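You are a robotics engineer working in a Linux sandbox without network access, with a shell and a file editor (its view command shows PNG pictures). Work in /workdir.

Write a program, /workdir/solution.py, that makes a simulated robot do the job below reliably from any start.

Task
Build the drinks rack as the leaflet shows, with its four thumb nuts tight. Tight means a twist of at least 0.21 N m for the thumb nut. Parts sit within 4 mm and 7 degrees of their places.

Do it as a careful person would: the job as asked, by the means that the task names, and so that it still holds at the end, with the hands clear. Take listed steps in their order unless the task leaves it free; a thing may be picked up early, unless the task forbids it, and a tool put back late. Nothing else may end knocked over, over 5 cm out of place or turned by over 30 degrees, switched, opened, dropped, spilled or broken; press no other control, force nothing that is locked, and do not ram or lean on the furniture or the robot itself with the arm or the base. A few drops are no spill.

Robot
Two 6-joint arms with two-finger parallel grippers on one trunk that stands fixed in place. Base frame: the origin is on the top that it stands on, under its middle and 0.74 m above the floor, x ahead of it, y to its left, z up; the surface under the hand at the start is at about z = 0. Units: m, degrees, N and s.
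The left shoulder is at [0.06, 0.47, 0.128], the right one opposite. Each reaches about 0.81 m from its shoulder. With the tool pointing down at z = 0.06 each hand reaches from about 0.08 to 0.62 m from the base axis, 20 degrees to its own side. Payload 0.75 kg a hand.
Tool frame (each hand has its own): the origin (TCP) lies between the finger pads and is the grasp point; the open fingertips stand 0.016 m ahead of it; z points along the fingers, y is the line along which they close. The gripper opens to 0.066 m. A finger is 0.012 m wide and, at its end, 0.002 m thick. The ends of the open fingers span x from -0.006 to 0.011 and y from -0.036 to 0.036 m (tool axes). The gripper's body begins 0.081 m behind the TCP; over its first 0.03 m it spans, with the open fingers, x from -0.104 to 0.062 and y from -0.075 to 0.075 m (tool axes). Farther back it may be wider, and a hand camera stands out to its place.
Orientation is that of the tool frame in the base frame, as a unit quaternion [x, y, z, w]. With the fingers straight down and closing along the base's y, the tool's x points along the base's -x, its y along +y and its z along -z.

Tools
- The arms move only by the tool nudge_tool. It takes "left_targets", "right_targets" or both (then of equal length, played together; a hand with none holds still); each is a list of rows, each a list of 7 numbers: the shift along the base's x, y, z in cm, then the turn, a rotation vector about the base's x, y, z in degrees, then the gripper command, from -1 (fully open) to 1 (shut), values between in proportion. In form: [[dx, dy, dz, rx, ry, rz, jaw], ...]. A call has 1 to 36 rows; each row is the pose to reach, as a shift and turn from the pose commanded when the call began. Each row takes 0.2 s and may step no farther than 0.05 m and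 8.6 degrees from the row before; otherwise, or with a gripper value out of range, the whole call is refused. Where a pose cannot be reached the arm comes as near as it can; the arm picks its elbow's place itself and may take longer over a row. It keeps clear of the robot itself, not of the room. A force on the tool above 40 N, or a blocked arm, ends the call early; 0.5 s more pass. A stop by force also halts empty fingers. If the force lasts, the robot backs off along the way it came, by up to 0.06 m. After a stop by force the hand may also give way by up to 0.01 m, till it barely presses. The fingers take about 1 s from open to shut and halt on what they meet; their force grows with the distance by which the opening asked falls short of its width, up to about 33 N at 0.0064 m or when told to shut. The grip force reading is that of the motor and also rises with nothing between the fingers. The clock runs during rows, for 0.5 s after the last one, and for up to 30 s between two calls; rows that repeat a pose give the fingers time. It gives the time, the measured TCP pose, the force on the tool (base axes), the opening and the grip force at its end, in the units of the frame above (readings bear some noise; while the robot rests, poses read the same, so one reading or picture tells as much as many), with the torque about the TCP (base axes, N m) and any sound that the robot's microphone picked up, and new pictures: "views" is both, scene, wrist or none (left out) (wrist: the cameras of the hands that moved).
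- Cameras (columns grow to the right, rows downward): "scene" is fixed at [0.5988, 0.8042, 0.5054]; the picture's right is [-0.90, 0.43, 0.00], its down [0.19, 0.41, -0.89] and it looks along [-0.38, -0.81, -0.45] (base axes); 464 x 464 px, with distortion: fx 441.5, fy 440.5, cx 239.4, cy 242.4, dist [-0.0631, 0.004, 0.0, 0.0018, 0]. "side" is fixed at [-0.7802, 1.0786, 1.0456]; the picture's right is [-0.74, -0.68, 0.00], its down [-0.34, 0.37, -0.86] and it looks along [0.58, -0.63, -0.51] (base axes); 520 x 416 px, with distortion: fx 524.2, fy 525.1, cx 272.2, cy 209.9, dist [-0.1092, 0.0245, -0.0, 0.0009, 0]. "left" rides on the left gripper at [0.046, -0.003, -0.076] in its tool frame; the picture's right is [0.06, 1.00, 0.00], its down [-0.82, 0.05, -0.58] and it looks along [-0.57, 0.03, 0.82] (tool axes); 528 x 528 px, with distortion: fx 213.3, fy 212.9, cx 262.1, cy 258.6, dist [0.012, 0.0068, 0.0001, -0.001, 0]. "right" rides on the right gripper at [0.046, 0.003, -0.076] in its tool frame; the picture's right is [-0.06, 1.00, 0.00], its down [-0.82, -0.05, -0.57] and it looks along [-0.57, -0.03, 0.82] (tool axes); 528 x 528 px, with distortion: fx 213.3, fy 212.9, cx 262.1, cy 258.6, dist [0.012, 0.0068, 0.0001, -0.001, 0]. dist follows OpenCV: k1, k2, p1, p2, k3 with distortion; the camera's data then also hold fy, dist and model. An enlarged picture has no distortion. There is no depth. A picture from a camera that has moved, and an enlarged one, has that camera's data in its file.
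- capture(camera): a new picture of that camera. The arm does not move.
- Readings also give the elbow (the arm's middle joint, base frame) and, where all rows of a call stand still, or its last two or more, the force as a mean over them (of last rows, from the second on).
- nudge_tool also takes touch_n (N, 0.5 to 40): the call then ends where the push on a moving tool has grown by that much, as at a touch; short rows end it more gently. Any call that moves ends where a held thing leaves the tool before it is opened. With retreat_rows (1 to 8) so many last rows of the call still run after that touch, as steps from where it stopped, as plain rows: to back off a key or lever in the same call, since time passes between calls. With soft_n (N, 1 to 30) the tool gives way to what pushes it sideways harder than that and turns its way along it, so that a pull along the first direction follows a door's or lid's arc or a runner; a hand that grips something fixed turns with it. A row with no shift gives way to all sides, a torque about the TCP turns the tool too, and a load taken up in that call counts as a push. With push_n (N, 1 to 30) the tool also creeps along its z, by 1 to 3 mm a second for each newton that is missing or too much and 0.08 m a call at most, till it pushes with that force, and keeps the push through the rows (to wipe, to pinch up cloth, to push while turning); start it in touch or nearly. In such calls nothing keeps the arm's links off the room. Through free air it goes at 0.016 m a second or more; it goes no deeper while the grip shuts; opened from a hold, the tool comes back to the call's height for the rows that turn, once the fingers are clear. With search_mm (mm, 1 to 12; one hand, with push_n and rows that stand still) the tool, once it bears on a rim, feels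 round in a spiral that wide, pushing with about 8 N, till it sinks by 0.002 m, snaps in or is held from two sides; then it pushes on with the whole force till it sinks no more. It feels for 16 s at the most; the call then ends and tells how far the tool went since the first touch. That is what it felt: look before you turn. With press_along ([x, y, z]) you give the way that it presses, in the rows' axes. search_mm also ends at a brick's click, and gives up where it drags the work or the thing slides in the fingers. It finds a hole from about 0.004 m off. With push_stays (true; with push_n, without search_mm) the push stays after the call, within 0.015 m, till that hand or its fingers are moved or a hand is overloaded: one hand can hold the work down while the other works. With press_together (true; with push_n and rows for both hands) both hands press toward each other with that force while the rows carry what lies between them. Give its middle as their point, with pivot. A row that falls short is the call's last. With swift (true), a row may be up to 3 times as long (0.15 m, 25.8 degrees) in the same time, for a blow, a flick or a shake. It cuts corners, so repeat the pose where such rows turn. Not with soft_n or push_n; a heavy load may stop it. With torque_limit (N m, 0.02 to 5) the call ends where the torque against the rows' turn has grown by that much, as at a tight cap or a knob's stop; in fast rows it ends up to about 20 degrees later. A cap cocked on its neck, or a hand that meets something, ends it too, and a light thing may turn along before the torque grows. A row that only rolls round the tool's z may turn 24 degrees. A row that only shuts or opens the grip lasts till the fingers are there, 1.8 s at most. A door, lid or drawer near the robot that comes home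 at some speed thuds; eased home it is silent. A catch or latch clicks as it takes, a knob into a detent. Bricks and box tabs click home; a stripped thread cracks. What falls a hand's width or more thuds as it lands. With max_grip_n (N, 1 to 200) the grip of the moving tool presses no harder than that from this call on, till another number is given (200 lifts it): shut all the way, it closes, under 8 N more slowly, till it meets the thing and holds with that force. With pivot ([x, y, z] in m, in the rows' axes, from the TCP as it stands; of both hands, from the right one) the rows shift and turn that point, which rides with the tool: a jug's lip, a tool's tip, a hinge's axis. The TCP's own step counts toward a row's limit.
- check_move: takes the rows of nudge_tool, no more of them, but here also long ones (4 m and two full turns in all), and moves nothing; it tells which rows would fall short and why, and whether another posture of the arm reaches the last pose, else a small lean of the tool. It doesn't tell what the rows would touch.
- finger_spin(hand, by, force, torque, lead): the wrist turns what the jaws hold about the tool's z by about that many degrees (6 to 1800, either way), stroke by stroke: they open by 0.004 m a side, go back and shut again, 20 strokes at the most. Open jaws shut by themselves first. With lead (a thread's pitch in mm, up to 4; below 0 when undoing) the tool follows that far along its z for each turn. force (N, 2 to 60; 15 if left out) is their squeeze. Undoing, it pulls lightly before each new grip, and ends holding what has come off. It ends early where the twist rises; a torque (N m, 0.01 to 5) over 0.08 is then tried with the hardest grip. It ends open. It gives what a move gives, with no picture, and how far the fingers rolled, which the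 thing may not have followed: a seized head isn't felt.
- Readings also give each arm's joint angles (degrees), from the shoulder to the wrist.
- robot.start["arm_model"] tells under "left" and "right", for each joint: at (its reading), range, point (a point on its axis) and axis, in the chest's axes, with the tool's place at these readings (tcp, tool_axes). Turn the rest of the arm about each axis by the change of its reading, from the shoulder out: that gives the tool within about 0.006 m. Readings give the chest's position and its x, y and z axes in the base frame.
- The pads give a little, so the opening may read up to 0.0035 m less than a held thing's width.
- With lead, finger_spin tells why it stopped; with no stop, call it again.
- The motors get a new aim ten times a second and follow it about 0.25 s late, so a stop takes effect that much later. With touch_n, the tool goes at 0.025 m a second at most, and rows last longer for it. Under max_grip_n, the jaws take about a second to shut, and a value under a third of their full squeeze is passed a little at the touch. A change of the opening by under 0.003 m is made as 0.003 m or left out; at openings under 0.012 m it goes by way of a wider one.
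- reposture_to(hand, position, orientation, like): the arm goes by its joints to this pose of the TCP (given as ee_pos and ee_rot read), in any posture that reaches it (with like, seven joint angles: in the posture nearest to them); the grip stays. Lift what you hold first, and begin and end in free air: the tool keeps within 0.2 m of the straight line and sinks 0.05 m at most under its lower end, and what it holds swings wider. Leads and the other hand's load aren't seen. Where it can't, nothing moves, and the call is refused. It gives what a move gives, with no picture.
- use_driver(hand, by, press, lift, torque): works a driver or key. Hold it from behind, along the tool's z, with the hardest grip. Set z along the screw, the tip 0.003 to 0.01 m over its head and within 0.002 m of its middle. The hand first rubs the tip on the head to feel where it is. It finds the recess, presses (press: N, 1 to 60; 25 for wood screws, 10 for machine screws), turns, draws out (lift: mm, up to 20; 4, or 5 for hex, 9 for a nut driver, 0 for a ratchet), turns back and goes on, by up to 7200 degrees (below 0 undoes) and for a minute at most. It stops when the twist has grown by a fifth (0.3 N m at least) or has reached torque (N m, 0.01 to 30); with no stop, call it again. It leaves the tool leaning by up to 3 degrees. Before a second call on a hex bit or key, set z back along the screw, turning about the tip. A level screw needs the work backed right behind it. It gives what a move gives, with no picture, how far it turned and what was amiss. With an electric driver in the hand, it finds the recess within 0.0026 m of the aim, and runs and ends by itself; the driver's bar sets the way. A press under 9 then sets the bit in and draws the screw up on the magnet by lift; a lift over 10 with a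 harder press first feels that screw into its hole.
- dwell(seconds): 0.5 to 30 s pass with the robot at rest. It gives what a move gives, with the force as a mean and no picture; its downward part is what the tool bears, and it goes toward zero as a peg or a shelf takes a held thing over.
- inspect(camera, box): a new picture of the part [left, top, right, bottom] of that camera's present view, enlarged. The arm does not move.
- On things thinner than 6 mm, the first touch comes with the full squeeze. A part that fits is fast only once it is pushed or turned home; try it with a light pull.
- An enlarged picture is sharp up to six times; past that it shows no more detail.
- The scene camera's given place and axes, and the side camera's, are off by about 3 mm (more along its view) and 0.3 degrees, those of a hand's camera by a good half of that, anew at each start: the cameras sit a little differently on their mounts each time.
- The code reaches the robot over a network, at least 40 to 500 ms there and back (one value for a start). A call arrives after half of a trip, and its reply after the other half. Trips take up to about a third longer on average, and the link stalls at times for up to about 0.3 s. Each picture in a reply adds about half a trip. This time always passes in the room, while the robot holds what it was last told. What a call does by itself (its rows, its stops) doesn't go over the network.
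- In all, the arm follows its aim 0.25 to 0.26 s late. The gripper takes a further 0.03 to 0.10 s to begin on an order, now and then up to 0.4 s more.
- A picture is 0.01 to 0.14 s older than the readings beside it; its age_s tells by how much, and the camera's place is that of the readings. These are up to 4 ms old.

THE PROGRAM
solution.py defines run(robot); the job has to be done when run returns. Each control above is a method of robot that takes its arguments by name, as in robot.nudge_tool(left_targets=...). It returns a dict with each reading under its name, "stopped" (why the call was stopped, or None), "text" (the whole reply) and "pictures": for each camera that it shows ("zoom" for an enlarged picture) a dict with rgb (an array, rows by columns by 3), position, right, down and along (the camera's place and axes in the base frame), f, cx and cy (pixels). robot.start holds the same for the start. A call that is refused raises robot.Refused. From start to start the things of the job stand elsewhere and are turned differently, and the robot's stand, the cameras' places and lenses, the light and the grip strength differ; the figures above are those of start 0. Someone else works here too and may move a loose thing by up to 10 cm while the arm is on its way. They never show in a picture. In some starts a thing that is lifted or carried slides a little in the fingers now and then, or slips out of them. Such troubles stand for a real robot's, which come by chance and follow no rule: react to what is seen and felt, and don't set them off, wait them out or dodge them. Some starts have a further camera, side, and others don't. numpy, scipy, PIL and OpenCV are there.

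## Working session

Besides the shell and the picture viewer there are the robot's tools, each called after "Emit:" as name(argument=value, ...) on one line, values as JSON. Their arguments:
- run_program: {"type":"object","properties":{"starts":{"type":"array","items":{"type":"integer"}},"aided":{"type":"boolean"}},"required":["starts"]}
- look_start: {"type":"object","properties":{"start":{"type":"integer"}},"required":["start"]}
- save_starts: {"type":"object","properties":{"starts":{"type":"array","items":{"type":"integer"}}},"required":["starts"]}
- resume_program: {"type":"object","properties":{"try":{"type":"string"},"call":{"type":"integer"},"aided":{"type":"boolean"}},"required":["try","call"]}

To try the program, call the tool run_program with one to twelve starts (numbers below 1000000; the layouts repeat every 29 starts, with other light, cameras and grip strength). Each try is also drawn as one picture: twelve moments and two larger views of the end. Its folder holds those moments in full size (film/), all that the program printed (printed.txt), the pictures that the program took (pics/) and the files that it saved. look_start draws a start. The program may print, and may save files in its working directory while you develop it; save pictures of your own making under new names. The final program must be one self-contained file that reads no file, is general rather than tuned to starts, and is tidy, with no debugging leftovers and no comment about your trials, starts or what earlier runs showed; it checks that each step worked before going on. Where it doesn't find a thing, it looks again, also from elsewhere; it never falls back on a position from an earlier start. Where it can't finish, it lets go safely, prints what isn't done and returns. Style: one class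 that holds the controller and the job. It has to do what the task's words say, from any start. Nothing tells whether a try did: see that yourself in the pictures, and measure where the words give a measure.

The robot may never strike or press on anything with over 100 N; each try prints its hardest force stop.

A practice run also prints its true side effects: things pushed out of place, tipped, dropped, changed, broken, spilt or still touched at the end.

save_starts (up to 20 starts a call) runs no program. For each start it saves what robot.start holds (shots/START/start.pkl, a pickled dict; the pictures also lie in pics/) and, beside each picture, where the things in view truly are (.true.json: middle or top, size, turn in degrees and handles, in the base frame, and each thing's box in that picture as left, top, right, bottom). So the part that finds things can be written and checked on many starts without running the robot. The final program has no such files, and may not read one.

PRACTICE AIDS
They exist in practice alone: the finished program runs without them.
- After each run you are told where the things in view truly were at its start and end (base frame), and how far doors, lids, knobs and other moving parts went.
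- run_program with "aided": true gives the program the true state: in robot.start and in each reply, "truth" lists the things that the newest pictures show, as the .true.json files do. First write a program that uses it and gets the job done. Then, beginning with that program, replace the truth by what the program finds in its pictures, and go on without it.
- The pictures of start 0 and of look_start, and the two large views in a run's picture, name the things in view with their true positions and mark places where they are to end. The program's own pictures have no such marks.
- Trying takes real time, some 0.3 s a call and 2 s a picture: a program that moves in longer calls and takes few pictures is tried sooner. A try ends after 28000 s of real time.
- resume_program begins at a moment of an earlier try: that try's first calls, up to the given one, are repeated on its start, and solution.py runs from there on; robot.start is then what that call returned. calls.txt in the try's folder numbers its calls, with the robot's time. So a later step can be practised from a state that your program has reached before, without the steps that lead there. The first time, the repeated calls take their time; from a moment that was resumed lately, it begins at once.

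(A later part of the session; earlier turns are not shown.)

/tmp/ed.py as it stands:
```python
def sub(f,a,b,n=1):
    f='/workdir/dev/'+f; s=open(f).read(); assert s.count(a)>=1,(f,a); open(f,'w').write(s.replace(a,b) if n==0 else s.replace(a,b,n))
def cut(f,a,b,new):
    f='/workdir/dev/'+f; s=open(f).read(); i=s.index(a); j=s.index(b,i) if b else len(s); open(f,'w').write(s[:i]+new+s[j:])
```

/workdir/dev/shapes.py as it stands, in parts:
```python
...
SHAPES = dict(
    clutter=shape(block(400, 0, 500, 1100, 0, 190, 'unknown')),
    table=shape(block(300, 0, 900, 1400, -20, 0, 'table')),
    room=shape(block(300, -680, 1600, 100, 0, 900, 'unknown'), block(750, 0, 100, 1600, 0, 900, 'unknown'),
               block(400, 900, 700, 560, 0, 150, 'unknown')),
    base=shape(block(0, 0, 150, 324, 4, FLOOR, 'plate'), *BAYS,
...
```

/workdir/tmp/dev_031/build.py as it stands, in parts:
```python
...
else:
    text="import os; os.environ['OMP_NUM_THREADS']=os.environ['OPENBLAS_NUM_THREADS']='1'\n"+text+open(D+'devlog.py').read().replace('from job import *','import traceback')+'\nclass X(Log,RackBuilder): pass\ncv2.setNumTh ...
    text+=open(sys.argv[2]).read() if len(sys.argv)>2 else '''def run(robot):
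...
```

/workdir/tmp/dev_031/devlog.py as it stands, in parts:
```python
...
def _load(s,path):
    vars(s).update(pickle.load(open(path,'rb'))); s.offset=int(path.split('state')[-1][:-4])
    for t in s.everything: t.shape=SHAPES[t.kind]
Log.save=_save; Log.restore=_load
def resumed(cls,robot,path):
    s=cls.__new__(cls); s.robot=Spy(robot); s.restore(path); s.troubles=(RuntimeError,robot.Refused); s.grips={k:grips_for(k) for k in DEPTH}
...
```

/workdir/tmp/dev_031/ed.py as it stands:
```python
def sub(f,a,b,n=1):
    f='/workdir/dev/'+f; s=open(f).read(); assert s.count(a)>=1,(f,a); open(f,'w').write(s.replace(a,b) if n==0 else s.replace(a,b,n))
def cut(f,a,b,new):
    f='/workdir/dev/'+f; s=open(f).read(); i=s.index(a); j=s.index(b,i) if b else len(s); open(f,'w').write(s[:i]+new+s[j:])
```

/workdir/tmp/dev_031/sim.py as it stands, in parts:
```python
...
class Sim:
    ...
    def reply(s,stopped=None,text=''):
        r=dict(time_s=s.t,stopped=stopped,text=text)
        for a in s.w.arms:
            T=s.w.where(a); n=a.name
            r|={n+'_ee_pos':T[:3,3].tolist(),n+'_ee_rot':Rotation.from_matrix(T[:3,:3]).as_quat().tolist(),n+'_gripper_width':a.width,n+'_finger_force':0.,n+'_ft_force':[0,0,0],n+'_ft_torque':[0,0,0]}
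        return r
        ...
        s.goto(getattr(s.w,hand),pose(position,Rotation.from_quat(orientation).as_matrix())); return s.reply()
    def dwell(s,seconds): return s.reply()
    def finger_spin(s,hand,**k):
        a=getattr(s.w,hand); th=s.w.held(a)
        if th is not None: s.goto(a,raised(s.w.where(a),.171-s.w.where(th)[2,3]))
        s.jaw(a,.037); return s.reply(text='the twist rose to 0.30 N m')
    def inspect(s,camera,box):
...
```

```bash
cd /workdir/dev; cat search.py job.py
```

```text
from plan import *

# ---------------------------------------------------------------- finding things

# Quarter turns about x and y that take an upright part to the ways in which it can rest.
RESTS = dict(nut=((0, 0), (2, 0), (1, 0), (3, 0)), divider=((1, 0),), sign=((0, 1),), post=((0, 0), (1, 0), (3, 0)),
             **{colour: ((0, 0), (1, 0), (0, 1)) for colour in TAG_COLOURS})
CELL = .004
FIELD = np.array([(-.07, -.58), (.68, .58)])
TINTED = list(COLOURS)[:12]


def tint(colours):
    return np.log(np.asarray(colours, np.float32) + 8) @ CONTRAST


def nearest_colour(tints):
    return np.argmin([(((tints - tint(COLOURS[name])) * np.float32([.2, 1, 1])) ** 2).sum(-1) for name in TINTED], 0)


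def middle_of(thing):
    return (thing.shape.low + thing.shape.high) / 2


def resting_poses(thing):
    """The ways in which a part can rest on a level surface, with its middle over the origin."""
    turns = [spin(0, x * np.pi / 2) @ spin(1, y * np.pi / 2) for x, y in RESTS[thing.kind]]
    size = thing.shape.high - thing.shape.low
    return [pose(np.abs(R[2]) @ size / 2 * UP, R) @ pose(-middle_of(thing))
            for R in (turns[:1] if thing.kind == 'nut' and not thing.fallen else turns)]


class Search(Planner):
    def sort_colours(self, view):
        """Names the colour of each pixel (an index into TINTED), with the light judged by the table."""
        tints = np.log(cv2.GaussianBlur(view.image, (0, 0), .7)) @ CONTRAST
        green = (tints[..., 1] < -.15) & (tints[..., 1] > -.6) & (tints[..., 2] > -.1)
        if view.f < 1.1 * view.arm.lens.f and green.sum() > 5000:
            view.arm.light = tint(COLOURS['table']) - np.median(tints[green], axis=0)
        return nearest_colour(tints + view.arm.light)

    def plate_guesses(self, view, colours, kind):
        """Poses at which the outline of a large flat thing fits the colours, seen from above."""
        low, high = SHAPES[kind].boxes[0]
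        x, y = np.meshgrid(*[np.arange(a - .1, b + .1, CELL) for a, b in FIELD.T])
        points = apply(inverse(self.camera(view.arm)), np.dstack([x, y, 0 * x + high[2]]))
        pixels = np.where(points[..., 2:] > .02, project(view, points), -9).astype(np.float32)
        body = TINTED.index('wood' if kind == 'tray' else 'plate')
        likeness = np.float32(colours == body) - np.float32(colours == TINTED.index('table'))
        above = cv2.remap(likeness, pixels[..., 0], pixels[..., 1], cv2.INTER_LINEAR)
        above[(x < FIELD[0, 0]) | (x > FIELD[1, 0]) | (y < FIELD[0, 1]) | (y > FIELD[1, 1])] = 0
        grid = np.dstack(np.meshgrid(*[np.arange(-55, 56) * CELL] * 2))
        yaws, scores = np.arange(0, 180, 4) * DEG, []
        for yaw in yaws:
            outside = (np.abs(grid @ spin(2, yaw)[:2, :2]) - (high - low)[:2] / 2).max(2)
            template = np.select([outside < -.03, outside < 0, outside < .02], [.4, 1, -1]).astype(np.float32)
            scores.append(cv2.filter2D(above, -1, template, borderType=cv2.BORDER_CONSTANT) / np.abs(template).sum())
        turned, scores = np.argmax(scores, axis=0), np.max(scores, axis=0)
        for _ in range(2):
            best = np.unravel_index(scores.argmax(), scores.shape)
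            if scores[best] < .4:
                return
            self.log('  peak', kind, scores[best], x[best], y[best], yaws[turned[best]] / DEG)
            scores[np.hypot(x - x[best], y - y[best]) < .15] = 0
            yield [pose((x[best], y[best], 0), spin(2, yaws[turned[best]] + half)) @ pose(-(low + high) * [.5, .5, 0])
                   for half in (0, np.pi)]

    def suppose(self, thing, view, T, deviations):
        """Sets a thing at T, where this view seems to show it, so that its error follows the camera's."""
        self.believe(thing, T, deviations)
        ray, J = T[:3, 3] - self.camera(view.arm)[:3, 3], self.sensitivity(view.arm, T[:3, 3])
        J[:2] -= np.outer(ray[:2] / ray[2], J[2])
        J[2:5] = 0
        follows = np.eye(len(self.doubt))
        follows[thing.states] += carry_over(pose(axes=T[:3, :3].T), np.zeros(3)) @ J
        self.doubt = follows @ self.doubt @ follows.T

    def find_plates(self, view, colours):
        """Finds those of the base, the deck and the tray that are still unknown."""
        for alike in ((self.base, self.deck), (self.tray,)):
            if all(thing.T is not None for thing in alike):
                continue
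            deviations = doubts(6, 4, 3, 2.5) if alike[-1].fallen else doubts(6, .1, .03, 2.5)
            for guesses in self.plate_guesses(view, colours, alike[0].kind):
                if any(t.T is not None and np.linalg.norm((self.where(t) - guesses[0])[:2, 3]) < .1 for t in alike):
                    continue
                fits = []
                for thing, T in product([thing for thing in alike if thing.T is None], guesses):
                    self.suppose(thing, view, T, deviations)
                    fits.append((self.compare(view, thing), thing))
                    fits[-1][0].good = True
                    self.log('measure', view, thing, fits[-1][0])
                    thing.T = None
                fits.sort(key=lambda entry: -entry[0].score)
                if fits and fits[0][0].count > 200 and fits[0][0].score > max(.62, fits[1][0].score + .08):
                    fit, thing = fits[0]
                    self.suppose(thing, view, fit.T, deviations)
                    self.measure(view, thing)

    def expected(self, view):
        """For every third pixel, the colour (-1 if unsure) and the index of the thing that should show there."""
        grid = np.dstack(np.meshgrid(*[np.arange(1, n, 3) for n in view.size]))
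        _, colour, who = cast(self.scene(view.arm), rays(view, grid.reshape(-1, 2)), view.up)
        names = np.where(np.isnan(colour[:, 0]), -1, nearest_colour(tint(colour)))
        return names.reshape(grid.shape[:2]), who.reshape(grid.shape[:2])

    def level(self, eye, ray):
        """The height of the plate, or of the table, on which a ray from eye comes down."""
        for plate in (self.deck, self.base, self.tray):
            if plate.T is not None:
                T, (low, high) = self.where(plate), plate.shape.boxes[0]
                spot = apply(inverse(T), eye + ray * (T[2, 3] + high[2] + .008 - eye[2]) / ray[2])
                if (low < spot)[:2].all() and (spot < high)[:2].all():
                    return T[2, 3] + high[2]
        return 0

    def part_guesses(self, view, colours, thing):
        """For each patch of a part's colour that nothing accounts for: the resting poses that cover it best."""
        kind, form, camera, expected = thing.kind, thing.shape, self.camera(view.arm), self.expected(view)[0]
        name = TINTED.index(dict(post='plate', sign='card').get(kind, kind))
        blind = cv2.resize(np.uint8((expected == name) | (expected < 0)), tuple(view.size.tolist()),
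                           interpolation=cv2.INTER_NEAREST) > 0
        likeness = np.where(blind, 0, np.where(colours == name, 1, -1)).astype(np.float32)
        mask = cv2.morphologyEx(np.uint8(likeness > 0), cv2.MORPH_OPEN, np.ones((3, 3)))
        _, _, stats, centres = cv2.connectedComponentsWithStats(mask)
        eye, cell, found = camera[:3, 3], np.linalg.norm(form.high - form.low) / 40, []
        for ray, area in zip(rays(view, centres[1:]) @ camera[:3, :3].T, stats[1:, cv2.CC_STAT_AREA]):
            if unit(ray)[2] > -.55:
                continue
            level = self.level(eye, ray) if thing.fallen else 0
            spot = eye + ray * (level + .01 - eye[2]) / ray[2]
            if ((spot[:2] < FIELD[0]).any() or (spot[:2] > FIELD[1]).any()
                    or area * ((eye[2] - level) / ray[2] / view.f) ** 2 < 1.5e-4):
                continue
            guesses = []
            for rest in resting_poses(thing):
                height = level + apply(rest, middle_of(thing))[2]
                spot = eye + ray * (height - eye[2]) / ray[2]
                x, y = np.meshgrid(*[at + np.arange(-60, 61) * cell for at in spot[:2]])
                pixels = project(view, apply(inverse(camera), np.dstack([x, y, 0 * x + height]))).astype(np.float32)
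                above = cv2.remap(likeness, pixels[..., 0], pixels[..., 1], cv2.INTER_LINEAR)
                turned = []
                for yaw in np.arange(0, 1 if kind == 'nut' and abs(rest[2, 2]) > .5 else 180, 10) * DEG:
                    T = pose((*spot[:2], level), spin(2, yaw)) @ rest
                    corners = apply(T, form.corners) - eye
                    corners = (eye + corners * (height - eye[2]) / corners[:, 2:] - spot)[:, :2] / cell + 45
                    inside = cv2.fillConvexPoly(np.zeros((91, 91), np.float32),
                                                cv2.convexHull(np.int32(corners * 16)), 1, cv2.LINE_8, 4)
                    rim = cv2.dilate(inside, np.ones((7, 7))) - inside
                    score = cv2.matchTemplate(above, inside / inside.sum() - rim / (rim.sum() + 1), cv2.TM_CCORR) / 2
                    row, column = np.unravel_index(score.argmax(), score.shape)
                    turned.append((score.max(), pose(((column - 15) * cell, (row - 15) * cell, 0)) @ T))
                guesses += sorted(turned, key=lambda guess: -guess[0])[:2]
            guesses.sort(key=lambda guess: -guess[0])
            if guesses[0][0] > .35:
                found.append([guess for guess in guesses if guess[0] > guesses[0][0] - .15])
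        return sorted(found, key=lambda guesses: -guesses[0][0])

    def in_the_open(self, thing):
        """Whether the middle of a thing's upper part lies outside all other things."""
        corners, room = self.corners(thing), self.obstacles(self.left, [thing], both=False)
        point = corners.mean(0) * [1, 1, 0] + (corners[:, 2].max() - .002) * UP
        return self.gap(np.r_[point, 0][None], room) > 0

    def corners(self, thing):
        return apply(self.where(thing), thing.shape.corners)

    def find_part(self, arm, thing, T):
        """Takes an enlarged look at what may be the thing at T, and keeps the resting pose that matches best."""
        self.believe(thing, T, doubts(3, .3, .5, 5))
        shown = self.in_the_open(thing) and self.seen(arm, self.where(arm), thing) > .3
        corners, thing.T = self.corners(thing), None
        if not shown:
            return
        view = self.photograph(arm, corners, .025)
        fits, flat, askew = [], doubts(2, .3, .5, 6), doubts(2.5, 3, 13, 6)
        for guesses in self.part_guesses(view, self.sort_colours(view), thing)[:1]:
            for (cover, T), deviations in product(guesses, (flat, askew)[:1 + thing.fallen]):
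                T = raised(T, .004 * (deviations is askew))
                self.suppose(thing, view, T, deviations)
                fit = self.compare(view, thing)
                fit.good = fit.score > .62 and fit.count > 25 and cover > .45 and self.in_the_open(thing)
                self.log('measure', view, thing, fit)
                self.log('    cover', round(float(cover), 2), T[2, 2].round(), T[:3, 3] * 1000, deviations is askew)
                merit = fit.score + cover + .08 * max(T[2, 2], 0) - .15 * (deviations is askew)
                fits += [(merit, T, deviations)] * int(fit.good)
        thing.T = None
        if fits:
            self.suppose(thing, view, *max(fits, key=lambda entry: entry[0])[1:])
            self.measure(view, thing)
            thing.fallen |= bool(thing.T[2, 2] < .7)
            self.log('FOUND', thing.kind, thing.T[:3, 3] * 1000, thing.T[2, 2].round(2))
            self.log('check', thing)

    def seen(self, arm, tool, target):
        """The share of a thing, or of some points, that the hand's camera has in sight with the tool at this pose."""
        points = target if isinstance(target, np.ndarray) else apply(self.where(target), hull_points(target.shape))
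        points = apply(inverse(self.camera(arm, tool)), points)
        pixels = project(arm.lens, points) / arm.lens.size
        shapes = [entry for entry, thing in zip_longest(self.scene(arm, tool), self.things) if thing is not target]
        depth = cast(shapes, points / points[:, 2:], UP)[0]
        framed = ((pixels > .02) & (pixels < (.98, .85))).all(1) & (points[:, 2] > .02)
        return np.mean(framed & (depth > points[:, 2] - .015))

    def track(self, view, plate):
        """Measures a plate; where the picture shows plainly that it has been pushed, looks for it nearby."""
        if self.measure(view, plate, count=60) or not plate.astray:
            return
        whole = plate.parent or plate
        self.loosen(whole, doubts(7, 0, 0, 2.5))
        guesses = [whole.T @ pose((x, y, 0), spin(2, yaw * DEG))
                   for x, y, yaw in product((0, -.022, .022), (0, -.022, .022), (0, -7, 7))]
        self.log('ASTRAY', plate.kind)
        if not self.measure(self.photograph(view.arm), whole, guesses[1:], least=.5, count=100, enough=.65):
            raise RuntimeError(f'the {plate.kind} is not where it was')
        self.measure(view, plate, count=60)

    def look_round(self, arm):
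        """Takes a wide picture, drops what has gone from its place and looks for all that is missing."""
        if not arm.fingers_seen:
            arm.fingers_seen = self.measure(self.photograph(arm, self.corners(arm)), arm, least=.75)
        view = self.photograph(arm)
        plates = (self.base, self.deck, self.tray)
        for thing in plates:
            if thing.T is not None and thing.parent is None:
                self.measure(view, thing, count=100)
        colours = self.sort_colours(view)
        if all(thing.T is not None for thing in (self.base, self.tray)):
            who, bare = self.expected(view)[1], colours[1::3, 1::3] == TINTED.index('table')
            for k, thing in list(enumerate(self.things)):
                loose = thing.kind in DEPTH and thing.parent is None
                if loose and (who == k).sum() > 25 and bare[who == k].mean() > (.2 if thing is self.deck else .7):
                    self.loosen(thing, doubts(2, .2, .3, 3))
                    if not self.measure(self.photograph(arm, self.corners(thing), .03), thing, least=.55):
                        self.log('GONE', thing.kind, bare[who == k].mean())
                        self.lose(thing)
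        self.find_plates(view, colours)
        if any(thing.T is None for thing in plates):
            return
        if self.leaflet.T is None:
            self.find_leaflet(view)
        for kind in {thing.kind: 0 for thing in self.everything if thing.T is None and thing.kind in DEPTH}:
            missing = [thing for thing in self.everything if thing.T is None and thing.kind == kind]
            for guesses in self.part_guesses(view, colours, missing[-1])[:5]:
                if missing:
                    self.find_part(arm, missing[-1], guesses[0][1])
                    missing = [thing for thing in missing if thing.T is None]

    def find_leaflet(self, view):
        """The leaflet leans somewhere behind the base."""
        guesses = [self.base.T @ pose((x, 0, 0), spin(1, 30 * DEG)) for x in np.arange(.125, .3, .03)]
        self.suppose(self.leaflet, view, guesses[2], doubts(8, .5, .5, 2))
        if not self.measure(view, self.leaflet, guesses[:2] + guesses[3:], least=.65, count=50):
            self.leaflet.T = None
from skills import *


class Job(Skills):
    def __init__(self, robot):
        self.wake_up(robot)
        self.furnish()
        self.troubles = (RuntimeError, robot.Refused)
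        self.base, self.deck, self.tray, self.leaflet = map(self.new_thing, ('base', 'deck', 'tray', 'leaflet'))
        for kind, places in (('divider', TRAY_DIVIDERS), ('post', TRAY_POSTS), ('sign', [(0, 0)])):
            for at in places:
                self.new_thing(kind, pose(np.r_[at, 8] * MM), doubts(.5, .1, .3, .5), self.tray)
        for kind in TAG_COLOURS + ('nut',) * 4:
            self.new_thing(kind)
        self.write_steps()

    # ------------------------------------------------------------ the job

    def write_steps(self):
        base, deck = self.base, self.deck
        steps = ([(kind, base, (*at, FLOOR)) for kind, at in zip(TAG_COLOURS[:3], TAG_SLOTS)]
                 + [('divider', base, (*at, FLOOR)) for at in DIVIDER_SLOTS]
                 + [('post', base, (*at, FLOOR)) for at in CORNERS]
                 + [('deck', base, (0, 0, 153))]
                 + [('nut', deck, (*at, FLOOR + 6)) for at in CORNERS]
                 + [('sign', deck, (*SIGN_SLOT, FLOOR))]
                 + [('divider', deck, (*at, FLOOR)) for at in DIVIDER_SLOTS]
                 + [(kind, deck, (*at, FLOOR)) for kind, at in zip(TAG_COLOURS[3:], TAG_SLOTS)])
        self.steps = [Record(kind=kind, parent=parent, slot=pose(np.array(at) * MM), thing=None, done=False)
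                      for kind, parent, at in steps]

    def goals(self, step):
        turns = TURNS.get(step.kind, 2)
        return [self.where(step.parent) @ step.slot @ pose(axes=spin(2, 2 * np.pi * k / turns)) for k in range(turns)]

    def spare(self, kinds):
        return [thing for thing in self.everything
                if thing.kind in kinds and not any(thing is step.thing for step in self.steps)]

    def carry(self, thing, plan, parent):
        """Takes a thing to the planned place on parent, or on the table."""
        self.log('PLAN', thing.kind, plan.take.arm.name, plan.put.arm.name, 'tilt', plan.take.grip.tilt, round(plan.take.grip.width, 3), round(plan.cost, 1), parent is None, self.where(thing)[:3, 3] * 1000, plan.place[:3, 3] * 1000)
        thing.errand = Record(arm=plan.put.arm, parent=parent, slot=inverse(self.where(parent)) @ plan.place)
        try:
            self.park(self.other(plan.take.arm))
            self.pick(plan.take.arm, thing, plan.take.grip)
            if plan.put.arm is not plan.take.arm:
                self.hand_over(thing, plan)
            self.put(plan.put.arm, thing, parent, thing.errand.slot)
        except self.troubles:
            plan.put.grip.cost += .7
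            raise

    def find(self, things):
        """Makes sure that it is known where the things are, and which way up."""
        self.survey(things)
        for thing in things:
            if thing.fallen:
                self.examine(thing)

    def bring_forward(self):
        """Takes the small parts that the rack is going to hide to the table's front."""
        for thing in self.spare(TAG_COLOURS + ('nut',)):
            self.find([thing])
            x, y, _ = (inverse(self.base.T) @ self.where(thing))[:3, 3]
            if x > .05 and abs(y) < .2:
                plan = self.plan(thing, list(islice(self.halts(thing), 72)))
                if plan is not None:
                    self.carry(thing, plan, None)

    def fetch(self, step):
        """Takes a spare part to the step's place, or to a halt on its way there."""
        spare = self.spare([step.kind])
        self.find([step.parent] + spare)
        for thing in spare:
            if thing.parent is step.parent and self.sits(thing, thing.errand.slot):
                self.confirm(thing)
                step.thing = thing
                return
        plans = [(self.plan(thing, self.goals(step)), thing) for thing in spare]
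        plans = [(plan, thing) for plan, thing in plans if plan is not None]
        if not plans:
            raise RuntimeError(f'the {step.kind} is out of reach')
        plan, thing = min(plans, key=lambda entry: entry[0].cost - 20 * self.on_rack(entry[1]))
        self.carry(thing, plan, None if plan.halt else step.parent)
        if not plan.halt:
            step.thing = thing

    def on_rack(self, thing):
        """Whether a spare part lies on the rack, where it is in the way."""
        return (np.abs((inverse(self.base.T) @ self.where(thing))[:2, 3]) < self.base.shape.high[:2]).all()

    def carry_out(self, step):
        if step.kind == 'post':
            self.bring_forward()
        if step.thing is None or step.thing.T is None:
            step.thing = None
            self.fetch(step)
        if step.thing is not None:
            if step.kind == 'nut':
                self.tighten(step.thing.errand.arm, step.thing)
            step.done = True

    def recover(self):
        """After a mishap: puts back what a hand holds, draws the hands back and doubts where the plates are."""
        for arm in self.arms:
            thing = self.held(arm)
            try:
                if thing is not None:
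                    self.put(arm, thing, *thing.origin)
            except self.troubles as trouble:
                self.log('TROUBLE in recovery', trouble)
                if thing.parent is arm:
                    self.lose(thing, fallen=True)
            try:
                if self.clearance(arm, arm.q, self.obstacles(arm), arm.width) < .02 or arm.opening < .01:
                    self.let_go(arm)
            except self.troubles as trouble:
                self.log('TROUBLE in recovery', trouble)
                arm.lost = True
        for thing in (self.base, self.tray):
            if thing.T is not None:
                self.loosen(thing, doubts(2, 0, 0, 1))

    def build(self):
        """Goes through the leaflet's steps in order, trying each again until it has worked."""
        surveyed = False
        for step in self.steps:
            for _ in range(12):
                if step.done:
                    break
                try:
                    if not surveyed:
                        surveyed = True
                        self.survey(self.everything, thorough=True)
                    self.carry_out(step)
                except self.troubles as trouble:
                    self.log('TROUBLE', trouble)
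                    print(f'Trying again: {trouble}.')
                    self.recover()
            self.log('step')
            if not step.done:
                break
        for arm in self.arms:
            try:
                self.park(arm)
            except self.troubles as trouble:
                print(f'The {arm.name} hand stays where it is: {trouble}.')
        left = [f'{step.kind} on the {step.parent.kind}' for step in self.steps if not step.done]
        print('Not done: ' + ', '.join(left) + '.' if left else 'The rack is built.')
```

```bash
cd /workdir/dev; python3 - <<'E'
from ed import *
sub('sim.py',"    def dwell(s,seconds): return s.reply()\n","    def dwell(s,seconds): return s.reply()\n    def check_move(s,**k):\n        assert len(list(k.values())[0])<=36\n        return dict(text='')\n")
sub('devlog.py',"    for t in s.everything: t.shape=SHAPES[t.kind]\n","    for t in s.everything:\n        t.shape=SHAPES[t.kind]; vars(t).setdefault('errand',None); vars(t).setdefault('fallen',False)\n")
E
cat sight.py | sed -n 1,182p; (timeout 550 python3 sim.py 16 2>&1 | tail -20); grep -c . /workdir/tmp/sim16/out.txt; grep -E "TROUBLE|PLAN" /workdir/tmp/sim16/out.txt | cut -c1-150
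```

```text
from shapes import *

# ---------------------------------------------------------------- matching shapes to pictures
# A scene is a list of (shape, pose in the camera's frame).

POINT_GAP = 6
CONTRAST = np.array([[1 / 3, 1 / 3, 1 / 3], [1.2, -1.2, 0], [.7, .7, -1.4]], np.float32).T


def project(view, points):
    return points[..., :2] / points[..., 2:] * view.f + view.centre


def rays(view, pixels):
    pixels = np.asarray(pixels, float)
    return np.concatenate([(pixels - view.centre) / view.f, np.ones(pixels.shape[:-1] + (1,))], -1)


def cast(scene, directions, up):
    """Depth, shaded colour and scene index of what each ray meets first."""
    count = len(directions)
    depth, colour, who = np.full(count, np.inf), np.full((count, 3), np.nan), np.full(count, -1)
    for k, (form, T) in enumerate(scene):
        eye, way = -T[:3, 3] @ T[:3, :3], directions @ T[:3, :3] + 1e-9
        a, b = (form.low - 1e-4 - eye) / way, (form.high + 1e-4 - eye) / way
        near, far = np.minimum(a, b).max(1), np.maximum(a, b).min(1)
        i = np.flatnonzero((near < far) & (far > 0) & (near < depth))
        if not len(i):
            continue
        slope = (way[i] @ form.planes[:, :3].T).astype(np.float32)
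        slope[slope == 0] = 1e-12
        reach = (form.planes[:, 3] - form.planes[:, :3] @ eye).astype(np.float32) / slope
        entry = np.where(slope < 0, reach, -np.inf)
        near = np.maximum.reduceat(entry, form.first, 1)
        far = np.minimum.reduceat(np.where(slope < 0, np.inf, reach), form.first, 1)
        near[(near > far) | (near <= 0)] = np.inf
        hit = near.min(1) < depth[i]
        face = np.where(form.owner == near[hit].argmin(1)[:, None], entry[hit], -np.inf).argmax(1)
        light = .6 + .4 * np.clip(form.planes[face, :3] @ (up @ T[:3, :3]), 0, 1)
        depth[i[hit]], colour[i[hit]], who[i[hit]] = near[hit].min(1), form.colours[face] * light[:, None], k
    return depth, colour, who


def outline(view, scene, which, most=1600):
    """Points on the edges of the shapes `which` that should show, with the contrast expected across each."""
    found = []
    for k in which:
        form, T = scene[k]
        front = (form.planes[:, :3] @ (-T[:3, 3] @ T[:3, :3]) > form.planes[:, 3])[form.faces]
        normals = form.planes[form.faces, :3] @ T[:3, :3].T
        bend = (normals[:, 0] * normals[:, 1]).sum(1)
        shown = front.any(1) & (~front.all(1) | (bend < .85))
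        ends, crease, corner = apply(T, form.edges[shown]), front.all(1)[shown], normals[shown].sum(1)
        run = ends[:, 1] - ends[:, 0]
        outward = unit(np.where(crease[:, None], corner, np.cross(ends[:, 0], run)))
        outward *= np.sign((outward * corner).sum(1))[:, None]
        inset = form.rounding[shown, None] * (outward - corner / (1 + bend[shown, None]))
        count = np.linalg.norm(run, axis=1) * view.f / np.maximum(ends[:, :, 2].mean(1), .05) / POINT_GAP
        count = np.clip(count, 1, 150).astype(int)
        j = np.repeat(np.arange(len(ends)), count)
        share = (np.arange(count.sum()) - np.repeat(np.cumsum(count) - count, count) + .5) / count[j]
        found.append(np.c_[ends[j, 0] + share[:, None] * run[j], run[j], inset[j], crease[j], np.full(len(j), k)])
    found = np.concatenate(found)
    found = found[found[:, 2] > .02]
    pixels = project(view, found[:, :3])
    inside = np.flatnonzero(((pixels > 3) & (pixels < view.size - 4)).all(1))
    inside = inside[np.linspace(0, len(inside) - 1, min(len(inside), most)).astype(int)]
    points, run, inset, crease, owner = np.split(found[inside], [3, 6, 9, 10], 1)
    pixels = pixels[inside]
    across = unit((project(view, points + 1e-3 * run) - pixels)[:, ::-1] * [-1, 1])
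    depth, colour, who = cast(scene, rays(view, np.r_[pixels - 1.5 * across, pixels + 1.5 * across, pixels]), view.up)
    before, after, _ = np.log(colour.reshape(3, -1, 3) + 8)
    change = (after - before) @ CONTRAST
    strength = np.linalg.norm(change, axis=1)
    keep = ((depth.reshape(3, -1)[2] > points[:, 2] - 5e-4) & (strength > .15)
            & (who.reshape(3, -1)[:2] == owner[:, 0]).any(0))
    points = (points + inset)[keep]
    return Record(points=points, pixels=project(view, points), across=across[keep], change=unit(change[keep]),
                  strength=np.maximum(strength[keep], .25), crease=crease[keep, 0] > 0)


def edge_peaks(view, edge, reach):
    """Offsets and weights of the matching colour steps across each outline point."""
    steps = np.arange(-reach - 3, reach + 4)
    along, profile = edge.across[:, ::-1] * [1, -1], 0
    for k in range(-2, 3):
        at = ((edge.pixels + k * along)[:, None] + steps[:, None] * edge.across[:, None]).astype(np.float32)
        profile = profile + cv2.remap(view.image, at[..., 0], at[..., 1], cv2.INTER_LINEAR,
                                      borderMode=cv2.BORDER_REPLICATE)
    rise = 2 * (profile[:, 3:-1] - profile[:, 1:-3]) / (profile[:, 4:] + profile[:, :-4])
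    rise = np.einsum('psc,pc->ps', rise, edge.change @ CONTRAST.T)
    rise = np.maximum(rise, -rise * np.where(edge.crease, .7, .25)[:, None])
    a, b, c = rise[:, :-2], rise[:, 1:-1], rise[:, 2:]
    offset = steps[3:-3] + np.clip(.5 * (a - c) / np.minimum(a - 2 * b + c, -1e-6), -.5, .5)
    return offset, np.where((b >= a) & (b > c) & (b > .05), np.minimum(b / (.4 * edge.strength[:, None]), 1), 0)


def slide(view, edge, centre, doubt):
    """The likeliest pixels of the outline: each of a few bendings that doubt allows is slid over the picture."""
    root = np.linalg.cholesky(doubt)
    motion = image_motion(view, edge.points, centre) @ root
    shift = motion.mean(0)
    reach = float(np.clip(3 * np.linalg.norm(shift, axis=1).max(), 6, 110))
    stride = max(1, round(reach / 18))
    _, sizes, modes = np.linalg.svd((motion - shift).reshape(-1, 6) / np.sqrt(len(motion)), full_matrices=False)
    counts = np.minimum((sizes[:2] / max(stride, 1.5)).astype(int), (3, 2))
    image = np.log(cv2.GaussianBlur(view.image, (0, 0), .7 * stride + .3)[::stride, ::stride]) @ CONTRAST
    reach = int(reach / stride)
    pad = reach + 40
    slopes = np.pad(np.dstack([cv2.Sobel(image, -1, 1, 0, scale=.25), cv2.Sobel(image, -1, 0, 1, scale=.25)]),
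                    ((pad, pad), (pad, pad), (0, 0)))
    some = np.linspace(0, len(edge.pixels) - 1, min(len(edge.pixels), 150)).astype(int)
    weights = (np.c_[edge.change * edge.across[:, :1], edge.change * edge.across[:, 1:]]
               / (.25 * edge.strength[:, None]))[some].astype(np.float32)
    against = np.where(edge.crease[some], .6, -.3).astype(np.float32)
    moves = stride * np.dstack(np.meshgrid(*[np.arange(-reach, reach + 1)] * 2))
    spread = np.linalg.inv(shift @ shift.T + 9 * np.eye(2))
    places = []
    for amounts in product(*[np.arange(-n, n + 1) * 2.6 / (n + .5) for n in counts]):
        pixels = project(view, apply(twist(root @ (amounts @ modes[:2]), centre), edge.points))
        cells = np.clip(np.round(pixels[some] / stride).astype(int) + pad, reach, len(slopes) - reach - 1)
        score = np.array([slopes[y - reach:y + reach + 1, x - reach:x + reach + 1] @ w
                          for (x, y), w in zip(cells, weights)]).clip(-1, 1)
        score = np.where(score > 0, score, -score * against[:, None, None]).mean(0)
        score -= .012 * (((moves @ spread) * moves).sum(2) + np.dot(amounts, amounts))
        best = np.unravel_index(score.argmax(), score.shape)
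        places.append((score[best], pixels + moves[best]))
    return [pixels for _, pixels in sorted(places, key=lambda place: -place[0])[:4]]


def image_motion(view, points, centre):
    """How the pixels of points change with a twist about centre."""
    J = np.zeros((len(points), 2, 3))
    J[:, 0, 0] = J[:, 1, 1] = 1
    J[:, :, 2] = -points[:, :2] / points[:, 2:]
    J *= view.f / points[:, 2, None, None]
    return np.concatenate([J, np.cross((points - centre)[:, None], J)], 2)


def match(view, scene, which, centre, doubt):
    """The twist about centre, of covariance doubt, that lays the shapes `which` on the picture.

    Also gives the information that the picture holds on it, and the share of the outline that was found."""
    prior, first = np.linalg.inv(doubt), outline(view, scene, which)
    best = Record(step=np.zeros(6), information=0 * prior, score=0., count=len(first.points), edge=first)
    if best.count < 12:
        return best
    J = image_motion(view, first.points, centre)
    reach = 3 * np.sqrt(np.einsum('pia,ab,pib->pi', J, doubt, J).mean(0).max())
    for goal in slide(view, first, centre, doubt) + [None] if reach > 8 else [None]:
        M, edge = np.eye(4), first
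        for _ in range(3 * (goal is not None)):
            points = apply(M, first.points)
            J = image_motion(view, points, centre).reshape(-1, 6)
            pull = J.T @ (goal - project(view, points)).ravel() / len(points) - prior @ untwist(M, centre)
            M = twist(np.linalg.solve(J.T @ J / len(points) + prior, pull), centre) @ M
        for stage, widths in enumerate(((6, 4, 2.5) if reach > 8 else (4, 2.5), (2, 1.3, .8))):
            if stage or goal is not None:
                edge = outline(view, [(form, M @ T if k in which else T) for k, (form, T) in enumerate(scene)], which)
            if len(edge.points) < 12:
                break
            rest, each = apply(inverse(M), edge.points), np.arange(len(edge.points))
            offset, quality = edge_peaks(view, edge, int(3 * widths[0]) + 1)
            for width in np.repeat(widths, 3):
                points = apply(M, rest)
                miss = offset - ((project(view, points) - edge.pixels) * edge.across).sum(1)[:, None]
                weight = quality / (1 + (miss / width) ** 2 / 2) ** 2
                miss, weight = miss[each, weight.argmax(1)], weight.max(1)
                J = (image_motion(view, points, centre) * edge.across[:, :, None]).sum(1)
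                scaled = weight / (max(width, 1) ** 2 * max(1, len(weight) / 100))
                information = J.T @ (scaled[:, None] * J)
                pull = J.T @ (scaled * miss) - prior @ untwist(M, centre)
                M = twist(np.linalg.solve(information + prior, pull), centre) @ M
        else:
            edge.found = (np.abs(miss) < max(1.2, .35 * MM * view.f / points[:, 2].mean())) & (weight > .1)
            edge.at = project(view, apply(M, rest))
            if edge.found.mean() > best.score:
                best = Record(step=untwist(M, centre), information=information, score=edge.found.mean(),
                              count=len(miss), edge=edge)
            if best.score > .8:
                break
    return best
Trying again: the green does not sit in its place.
Trying again: the green does not sit in its place.
Trying again: the blue does not sit in its place.
Trying again: the divider does not sit in its place.
Trying again: the divider does not sit in its place.
Trying again: the divider does not sit in its place.
Trying again: the divider does not sit in its place.
Trying again: the divider does not sit in its place.
Trying again: the divider does not sit in its place.
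Trying again: the divider does not sit in its place.
Trying again: the divider does not sit in its place.
Trying again: the divider does not sit in its place.
Trying again: the divider does not sit in its place.
Trying again: the divider does not sit in its place.
Trying again: the divider does not sit in its place.
Not done: divider on the base, post on the base, post on the base, post on the base, post on the base, deck on the base, nut on the deck, nut on the deck, nut on the deck, nut on the deck, sign on the deck, divider on the deck, divider on the deck, red on the deck, orange on the deck, yellow on the deck.
346.8577766418457
754
  32.4 #38 PLAN green left left tilt -30 0.036 4.0 False [255.22 399.64   0.14] [297.49  20.3   17.97]
  81.8 #79 TROUBLE the green does not sit in its place
  92.0 #82 PLAN green right right tilt 0 0.012 0.0 False [301.85  24.43   9.56] [298.71  21.92  17.93]
 132.0 #113 TROUBLE the green does not sit in its place
 142.8 #119 PLAN blue right right tilt 0 0.012 0.0 False [142.29 -90.55   0.06] [296.9  -65.53  17.94]
 177.8 #150 TROUBLE the blue does not sit in its place
 188.8 #156 PLAN purple right right tilt 0 0.012 0.1 False [ 170.02 -347.13    0.06] [ 297.25 -151.28   17.92]
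 210.4 #185 PLAN divider right right tilt 0 0.005 0.1 False [ 294.49 -468.41    7.98] [362.24 -22.46  17.89]
 255.4 #224 PLAN divider right right tilt 0 0.005 0.1 False [ 294.14 -416.08    7.97] [ 361.8  -108.57   17.9 ]
 299.2 #262 TROUBLE the divider does not sit in its place
 299.2 #262 PLAN divider right right tilt -10 0.005 0.3 False [ 360.44 -109.48   23.62] [ 361.75 -108.5    17.9 ]
 338.6 #300 TROUBLE the divider does not sit in its place
 338.6 #301 PLAN divider right right tilt 10 0.005 0.3 False [ 362.12 -110.48   23.04] [ 361.69 -108.52   17.89]
 378.4 #339 TROUBLE the divider does not sit in its place
 378.4 #340 PLAN divider right right tilt 0 0.005 0.5 False [ 358.01 -110.16   14.36] [ 361.52 -108.67   17.88]
 430.0 #380 TROUBLE the divider does not sit in its place
 430.0 #381 PLAN divider right right tilt -10 0.005 0.3 False [ 360.37 -109.52   23.41] [ 361.58 -108.39   17.89]
 469.8 #419 TROUBLE the divider does not sit in its place
 469.8 #419 PLAN divider right right tilt 10 0.005 0.3 False [ 362.18 -110.47   23.  ] [ 361.65 -108.5    17.88]
 509.6 #457 TROUBLE the divider does not sit in its place
 509.6 #457 PLAN divider right right tilt -20 0.005 0.9 False [ 357.95 -110.13   14.37] [ 361.46 -108.67   17.88]
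 550.0 #495 TROUBLE the divider does not sit in its place
 550.0 #495 PLAN divider right right tilt 20 0.005 0.9 False [ 363.49 -108.9    24.06] [ 361.68 -108.49   17.88]
 590.8 #533 TROUBLE the divider does not sit in its place
 599.8 #536 PLAN divider right right tilt -20 0.005 1.2 False [ 355.84 -108.65    9.46] [ 360.3  -108.64   17.87]
 644.8 #574 TROUBLE the divider does not sit in its place
 644.8 #575 PLAN divider right right tilt 20 0.005 0.9 False [ 363.8  -110.76   22.92] [ 361.72 -108.52   17.87]
 685.4 #613 TROUBLE the divider does not sit in its place
 694.4 #616 PLAN divider right right tilt 0 0.005 1.5 False [ 355.87 -108.36    9.35] [ 360.34 -108.57   17.87]
 730.0 #653 TROUBLE the divider does not sit in its place
 730.0 #653 PLAN divider right right tilt -10 0.005 1.7 False [ 360.36 -110.05   23.25] [ 361.55 -108.6    17.87]
 769.6 #691 TROUBLE the divider does not sit in its place
```

```bash
cd /workdir/tmp/sim16; awk '$2=="#38",$2=="#82"' out.txt | cut -c1-170 | head -70; echo ....; awk '$2=="#224",$2=="#263"' out.txt | cut -c1-170 | head -70
```

```text
  32.4 #38 PLAN green left left tilt -30 0.036 4.0 False [255.22 399.64   0.14] [297.49  20.3   17.97]
  40.4 #42   pic23 left green score 0.87 n 159 surprise 0.8 [ 0.85 -0.28 -0.5   0.13 -0.1  -0.5 ] 
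  41.6 #44   pic24 left green score 0.96 n 156 surprise 1.6 [-0.03 -0.31 -0.94  0.18 -0.01  0.01] 
  42.4 #47   lined up [ 0. -0.  0. -0. -0. -0.]
  43.8 #49   gripped 0.034517291231850857 0.0 [-0.  0.  0.  0. -0. -0.]
  44.8 #52   pic25 left green score 1.00 n 104 surprise 0.5 [ 0.06 -0.69  0.98  0.85 -0.15 -0.1 ] 
  44.8 #52   in hand [-0.06  0.06  1.15  0.23  0.84 -0.  ]
  56.8 #55   pic26 left base score 0.97 n 365 surprise 1.4 [-0.03 -0.21  0.84  0.03 -0.1  -0.07] 
  56.8 #56   pic27 right base score 0.97 n 1063 surprise 0.4 [-0.35 -0.21  0.21  0.02 -0.06 -0.02] 
  56.8 #56   pic27 right green score 0.97 n 108 surprise 2.3 [-0.05  0.12 -2.43 -0.68  0.06 -0.01] 
  56.8 #56   in hand [ 1.89 -0.12  1.88  0.15  0.17  0.01]
  56.8 #57   pic28 left green score 0.76 n 191 surprise 4.3 [ 0.08  2.05  0.7  -0.18  0.1  -0.1 ] 
  56.8 #57   in hand 2 [ 0.02  0.05  1.35  0.11  0.02 -0.12]
  57.2 #59   pic29 left base score 0.92 n 332 surprise 1.1 [-0.1  -0.28  0.18  0.03 -0.03 -0.06] 
  57.2 #60   pic30 right base score 0.97 n 1070 surprise 1.8 [-0.02 -0.01  0.55  0.01 -0.09  0.01] 
  57.2 #60   pic30 right green score 0.93 n 104 surprise 1.8 [ 0.    0.27 -1.56  0.23  0.02  0.13] 
  57.2 #60   in hand [ 1.29 -0.06  1.72  0.12  0.28 -0.1 ]
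  57.2 #61   pic31 left green score 0.96 n 104 surprise 3.1 [0.07 1.35 0.29 0.53 0.03 0.04] 
  57.2 #61   in hand 2 [ 0.06  0.06  1.29  0.11  0.79 -0.08]
  57.8 #64   lined up [-0. -0. -0. -0. -0.  0.]
  58.4 #65   entered [-0. -0.  1. -0. -0.  0.] [0, 0, 0]
  59.2 #66   seated [ 4.33  4.46 -7.53  1.28 -1.14 -0.16] [0, 0, 0]
  59.2 #67   pic32 left base score 0.98 n 403 surprise 1.3 [-0.24 -0.37  0.29 -0.04 -0.   -0.03] 
  59.2 #68   pic33 right base score 0.98 n 981 surprise 1.9 [-0.02  0.02  0.5   0.02 -0.09  0.01] 
  59.2 #68   pic33 right green score 0.96 n 56 surprise 0.8 [-0.06  0.32 -0.21 -2.39  0.02 -0.71] 
  59.2 #68   in hand [ 0.49  0.02  1.26  0.06 -1.65 -0.12]
  59.2 #69   pic34 left green score 0.87 n 148 surprise 2.9 [0.05 0.42 0.46 1.29 0.05 0.12] 
  59.2 #69   in hand 2 [-0.16  0.09  1.34  0.04 -0.39 -0.07]
  59.2 #69   short [ 5.1   4.66 -7.45  1.31 -2.34 -0.22]
  61.8 #73   pic35 right base score 0.92 n 1035 surprise 1.6 [-0.01  0.02  0.37  0.05 -0.07  0.01] 
  61.8 #73   pic35 right green score 0.42 n 102 surprise 3.3 [ 2.67 -0.25  1.95  0.7  -1.78 -0.56] REJECT
  61.8 #73   pic35 right green score 0.30 n 107 surprise 4.1 [ 2.39 -3.03 -0.7  -2.34 -1.72 -1.61] REJECT
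  71.6 #76   pic36 left base score 0.86 n 1079 surprise 1.6 [-0.88  0.36 -0.52 -0.18 -0.2  -0.09] 
  71.6 #76   pic36 left green score 0.37 n 119 surprise 4.1 [ 3.97 -1.16 -1.1  -0.96 -0.75 -0.27] REJECT
  71.6 #76   pic36 left green score 0.03 n 133 surprise 0.2 [ 0.25  0.01  0.01  0.   -0.04 -0.11] REJECT
  81.8 #79   pic37 right base score 0.86 n 1061 surprise 1.1 [ 0.   -0.1   0.38  0.02 -0.08 -0.01] 
  81.8 #79   pic37 right green score 0.28 n 120 surprise 1.7 [ 0.26 -1.35 -0.85 -1.28 -0.81 -0.21] REJECT
  81.8 #79   pic37 right green score 0.03 n 133 surprise 0.4 [ 0.39 -0.03 -0.08 -0.06 -0.06 -0.33] REJECT
  81.8 #79 TROUBLE the green does not sit in its place
  92.0 #82   pic38 left green score 0.51 n 97 surprise 4.5 [  4.53 -10.49   5.2   -1.28  -1.49  -0.5 ] REJECT
....
 255.4 #224 PLAN divider right right tilt 0 0.005 0.1 False [ 294.14 -416.08    7.97] [ 361.8  -108.57   17.9 ]
 262.2 #227   pic81 right tray score 0.92 n 1062 surprise 1.1 [-0.21 -0.27  0.38 -0.01 -0.01 -0.01] 
 262.2 #227   pic81 right divider score 0.91 n 181 surprise 0.9 [-0.04  0.11 -0.09 -0.02 -0.29 -0.16] 
 264.2 #231   lined up [-0.  0. -0. -0.  0. -0.]
 265.6 #233   gripped 0.0042032965284462265 0.0 [-0.  0. -0. -0.  0. -0.]
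 277.0 #238   pic82 right base score 0.77 n 650 surprise 0.5 [ 0.02 -0.07  0.19  0.01 -0.03  0.02] 
 277.0 #239   pic83 left base score 0.73 n 771 surprise 0.5 [-0.06 -0.1   0.15 -0.02 -0.02  0.  ] 
 277.0 #239   pic83 left divider score 1.00 n 145 surprise 2.1 [-0.08 -0.1  -0.78  0.97  0.14 -0.01] 
 277.0 #239   in hand [-0.    0.38  0.08 -0.92 -0.13 -0.09]
 277.0 #240   pic84 right divider score 0.90 n 211 surprise 2.4 [-0.28 -0.02 -0.47 -0.03 -0.56 -0.13] 
 277.0 #240   in hand 2 [ 0.19  0.19 -0.18 -0.43 -0.11  0.11]
 277.4 #242   pic85 right base score 0.79 n 620 surprise 0.5 [0.09 0.   0.14 0.   0.02 0.01] 
 277.4 #243   pic86 left base score 0.73 n 724 surprise 0.9 [-0.02  0.05  0.25 -0.04 -0.01  0.01] 
 277.4 #243   pic86 left divider score 0.99 n 143 surprise 1.7 [ 0.04 -0.01 -0.46  0.23  0.03 -0.22] 
 277.4 #243   in hand [ 0.11  0.3  -0.1  -0.65  0.07  0.08]
 277.4 #244   pic87 right divider score 0.86 n 214 surprise 1.6 [-0.16 -0.04 -0.34 -0.06 -0.19 -0.03] 
 277.4 #244   in hand 2 [ 0.23  0.23 -0.24 -0.5   0.04  0.14]
 278.0 #247   lined up [ 0. -0.  0.  0. -0.  0.]
 278.6 #248   entered [ 0. -0.  5. -0.  0.  0.] [0, 0, 0]
 279.4 #249   seated [-1.65 -1.81 -4.69 -0.5   0.46 -0.01] [0, 0, 0]
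 279.4 #250   pic88 right base score 0.82 n 568 surprise 0.5 [ 0.11  0.03  0.15 -0.01  0.02  0.  ] 
 279.4 #251   pic89 left base score 0.76 n 695 surprise 1.2 [-0.03  0.06  0.33  0.01 -0.01  0.01] 
 279.4 #251   pic89 left divider score 1.00 n 84 surprise 0.4 [ 0.06  0.08 -0.13 -0.05  0.02  0.07] 
 279.4 #251   in hand [ 0.14  0.25 -0.29 -0.46 -0.03  0.13]
 279.4 #252   pic90 right divider score 0.87 n 171 surprise 0.9 [-0.05 -0.04 -0.28  0.01  0.02  0.08] 
 279.4 #252   in hand 2 [ 0.25  0.24 -0.4  -0.5  -0.01  0.18]
 279.4 #252   short [-1.68 -1.89 -4.54 -0.53  0.41 -0.05]
 282.0 #256   pic91 left base score 0.67 n 855 surprise 0.8 [-0.04  0.03  0.17 -0.03 -0.02  0.  ] 
 282.0 #256   pic91 left divider score 0.60 n 165 surprise 5.4 [-0.97 -5.28 -0.15 -1.49  1.41  0.88] REJECT
 282.0 #256   pic91 left divider score 0.67 n 153 surprise 1.9 [-1.39  0.77  1.15 -0.08  0.68  0.31] 
 282.0 #256   placed [-1.46 -0.94  5.72 -0.09 -0.36  0.65]
 290.4 #259   pic92 right base score 0.66 n 576 surprise 0.5 [-0.04 -0.08  0.1   0.   -0.04 -0.01] 
 290.4 #259   pic92 right divider score 0.52 n 149 surprise 4.3 [ 1.55 -3.78 -1.89 -1.47  1.21 -0.4 ] REJECT
 290.4 #259   pic92 right divider score 0.28 n 162 surprise 3.2 [ 1.66  1.57 -2.05 -0.14  2.14 -0.17] REJECT
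 299.2 #262   pic93 left base score 0.63 n 810 surprise 1.0 [-0.02  0.15  0.28  0.03  0.02  0.05] 
 299.2 #262   pic93 left divider score 0.47 n 151 surprise 1.8 [-1.63  0.11  1.02  0.92 -0.33  0.13] REJECT
 299.2 #262   pic93 left divider score 0.39 n 159 surprise 1.9 [-1.4   0.53  0.4   0.15 -2.02  0.87] REJECT
 299.2 #262 TROUBLE the divider does not sit in its place
 299.2 #262 PLAN divider right right tilt -10 0.005 0.3 False [ 360.44 -109.48   23.62] [ 361.75 -108.5    17.9 ]
 307.0 #265   pic94 right base score 0.71 n 815 surprise 0.7 [-0.06  0.11  0.03  0.02  0.07  0.08] 
 307.0 #265   pic94 right divider score 0.84 n 97 surprise 0.5 [-0.34 -0.15  0.2  -0.13  0.14  0.56] 
 309.0 #269   lined up [ 0. -0.  0.  0. -0. -0.]
 310.4 #271   gripped 0.004223400917838153 0.0 [ 0.  0. -0.  0. -0. -0.]
 316.6 #276   pic95 right base score 0.75 n 597 surprise 0.6 [ 0.28 -0.1   0.12  0.03  0.02 -0.01] 
 316.6 #277   pic96 left base score 0.68 n 744 surprise 0.4 [-0.25 -0.11 -0.04 -0.02 -0.   -0.01] 
 316.6 #277   pic96 left divider score 1.00 n 155 surprise 3.7 [  0.63 -15.     0.92   0.3    0.1   -0.49] 
 316.6 #277   in hand [-2.54  0.18 14.71 -0.33  0.43 -0.18]
 316.6 #278   pic97 right divider score 0.93 n 198 surprise 3.7 [-0.91  0.11 -0.06  0.06 -0.55 -0.05] 
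 316.6 #278   in hand 2 [-2.56 -0.47 14.66  0.08  0.52  0.08]
 316.8 #280   pic98 right base score 0.76 n 615 surprise 0.7 [ 0.16 -0.07  0.1   0.02  0.03 -0.  ] 
 316.8 #281   pic99 left base score 0.72 n 724 surprise 1.0 [ 0.01  0.06  0.33 -0.03  0.01 -0.  ] 
 316.8 #281   pic99 left divider score 1.00 n 155 surprise 1.5 [-0.04 -0.07 -0.42  0.21  0.03  0.01] 
 316.8 #281   in hand [-2.58 -0.35 14.81 -0.09  0.47  0.04]
 316.8 #282   pic100 right divider score 0.91 n 198 surprise 2.3 [-0.37  0.06 -0.11 -0.   -0.26 -0.12] 
 316.8 #282   in hand 2 [-2.56 -0.55 14.73  0.13  0.48  0.08]
 317.4 #285   lined up [ 0.  0.  0. -0.  0. -0.]
 318.0 #286   entered [-0. -0.  5. -0.  0.  0.] [0, 0, 0]
 318.8 #287   seated [ 0.35 -2.81 -4.86 -0.73  0.01  0.14] [0, 0, 0]
 318.8 #288   pic101 right base score 0.78 n 559 surprise 0.5 [ 0.07 -0.03  0.14  0.01  0.02  0.01] 
 318.8 #289   pic102 left base score 0.77 n 752 surprise 1.3 [-0.    0.06  0.38  0.01  0.02  0.  ] 
 318.8 #289   pic102 left divider score 0.98 n 94 surprise 0.3 [-0.12  0.03 -0.06 -0.06  0.   -0.04] 
 318.8 #289   in hand [-2.45 -0.53 14.74  0.16  0.53  0.08]
 318.8 #290   pic103 right divider score 0.88 n 164 surprise 1.5 [-0.24  0.18 -0.09  0.01 -0.17 -0.09] 
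 318.8 #290   in hand 2 [-2.51 -0.66 14.62  0.32  0.54  0.11]
 318.8 #290   short [ 0.24 -3.07 -4.7  -0.95  0.07  0.14]
 321.4 #294   pic104 left base score 0.69 n 860 surprise 0.9 [ 0.04  0.04  0.2  -0.04  0.01 -0.  ] 
 321.4 #294   pic104 left divider score 0.45 n 166 surprise 4.6 [ 0.72 -4.08  0.09 -1.64  2.84 -0.11] REJECT
 321.4 #294   pic104 left divider score 0.75 n 182 surprise 2.1 [0.7  0.35 2.13 0.25 0.02 0.02] 
 321.4 #294   placed [ 0.42 -2.07  5.15  0.25 -0.06  0.01]
 329.8 #297   pic105 right base score 0.61 n 582 surprise 0.5 [ 0.1  -0.1   0.12  0.01 -0.03 -0.  ] 
```

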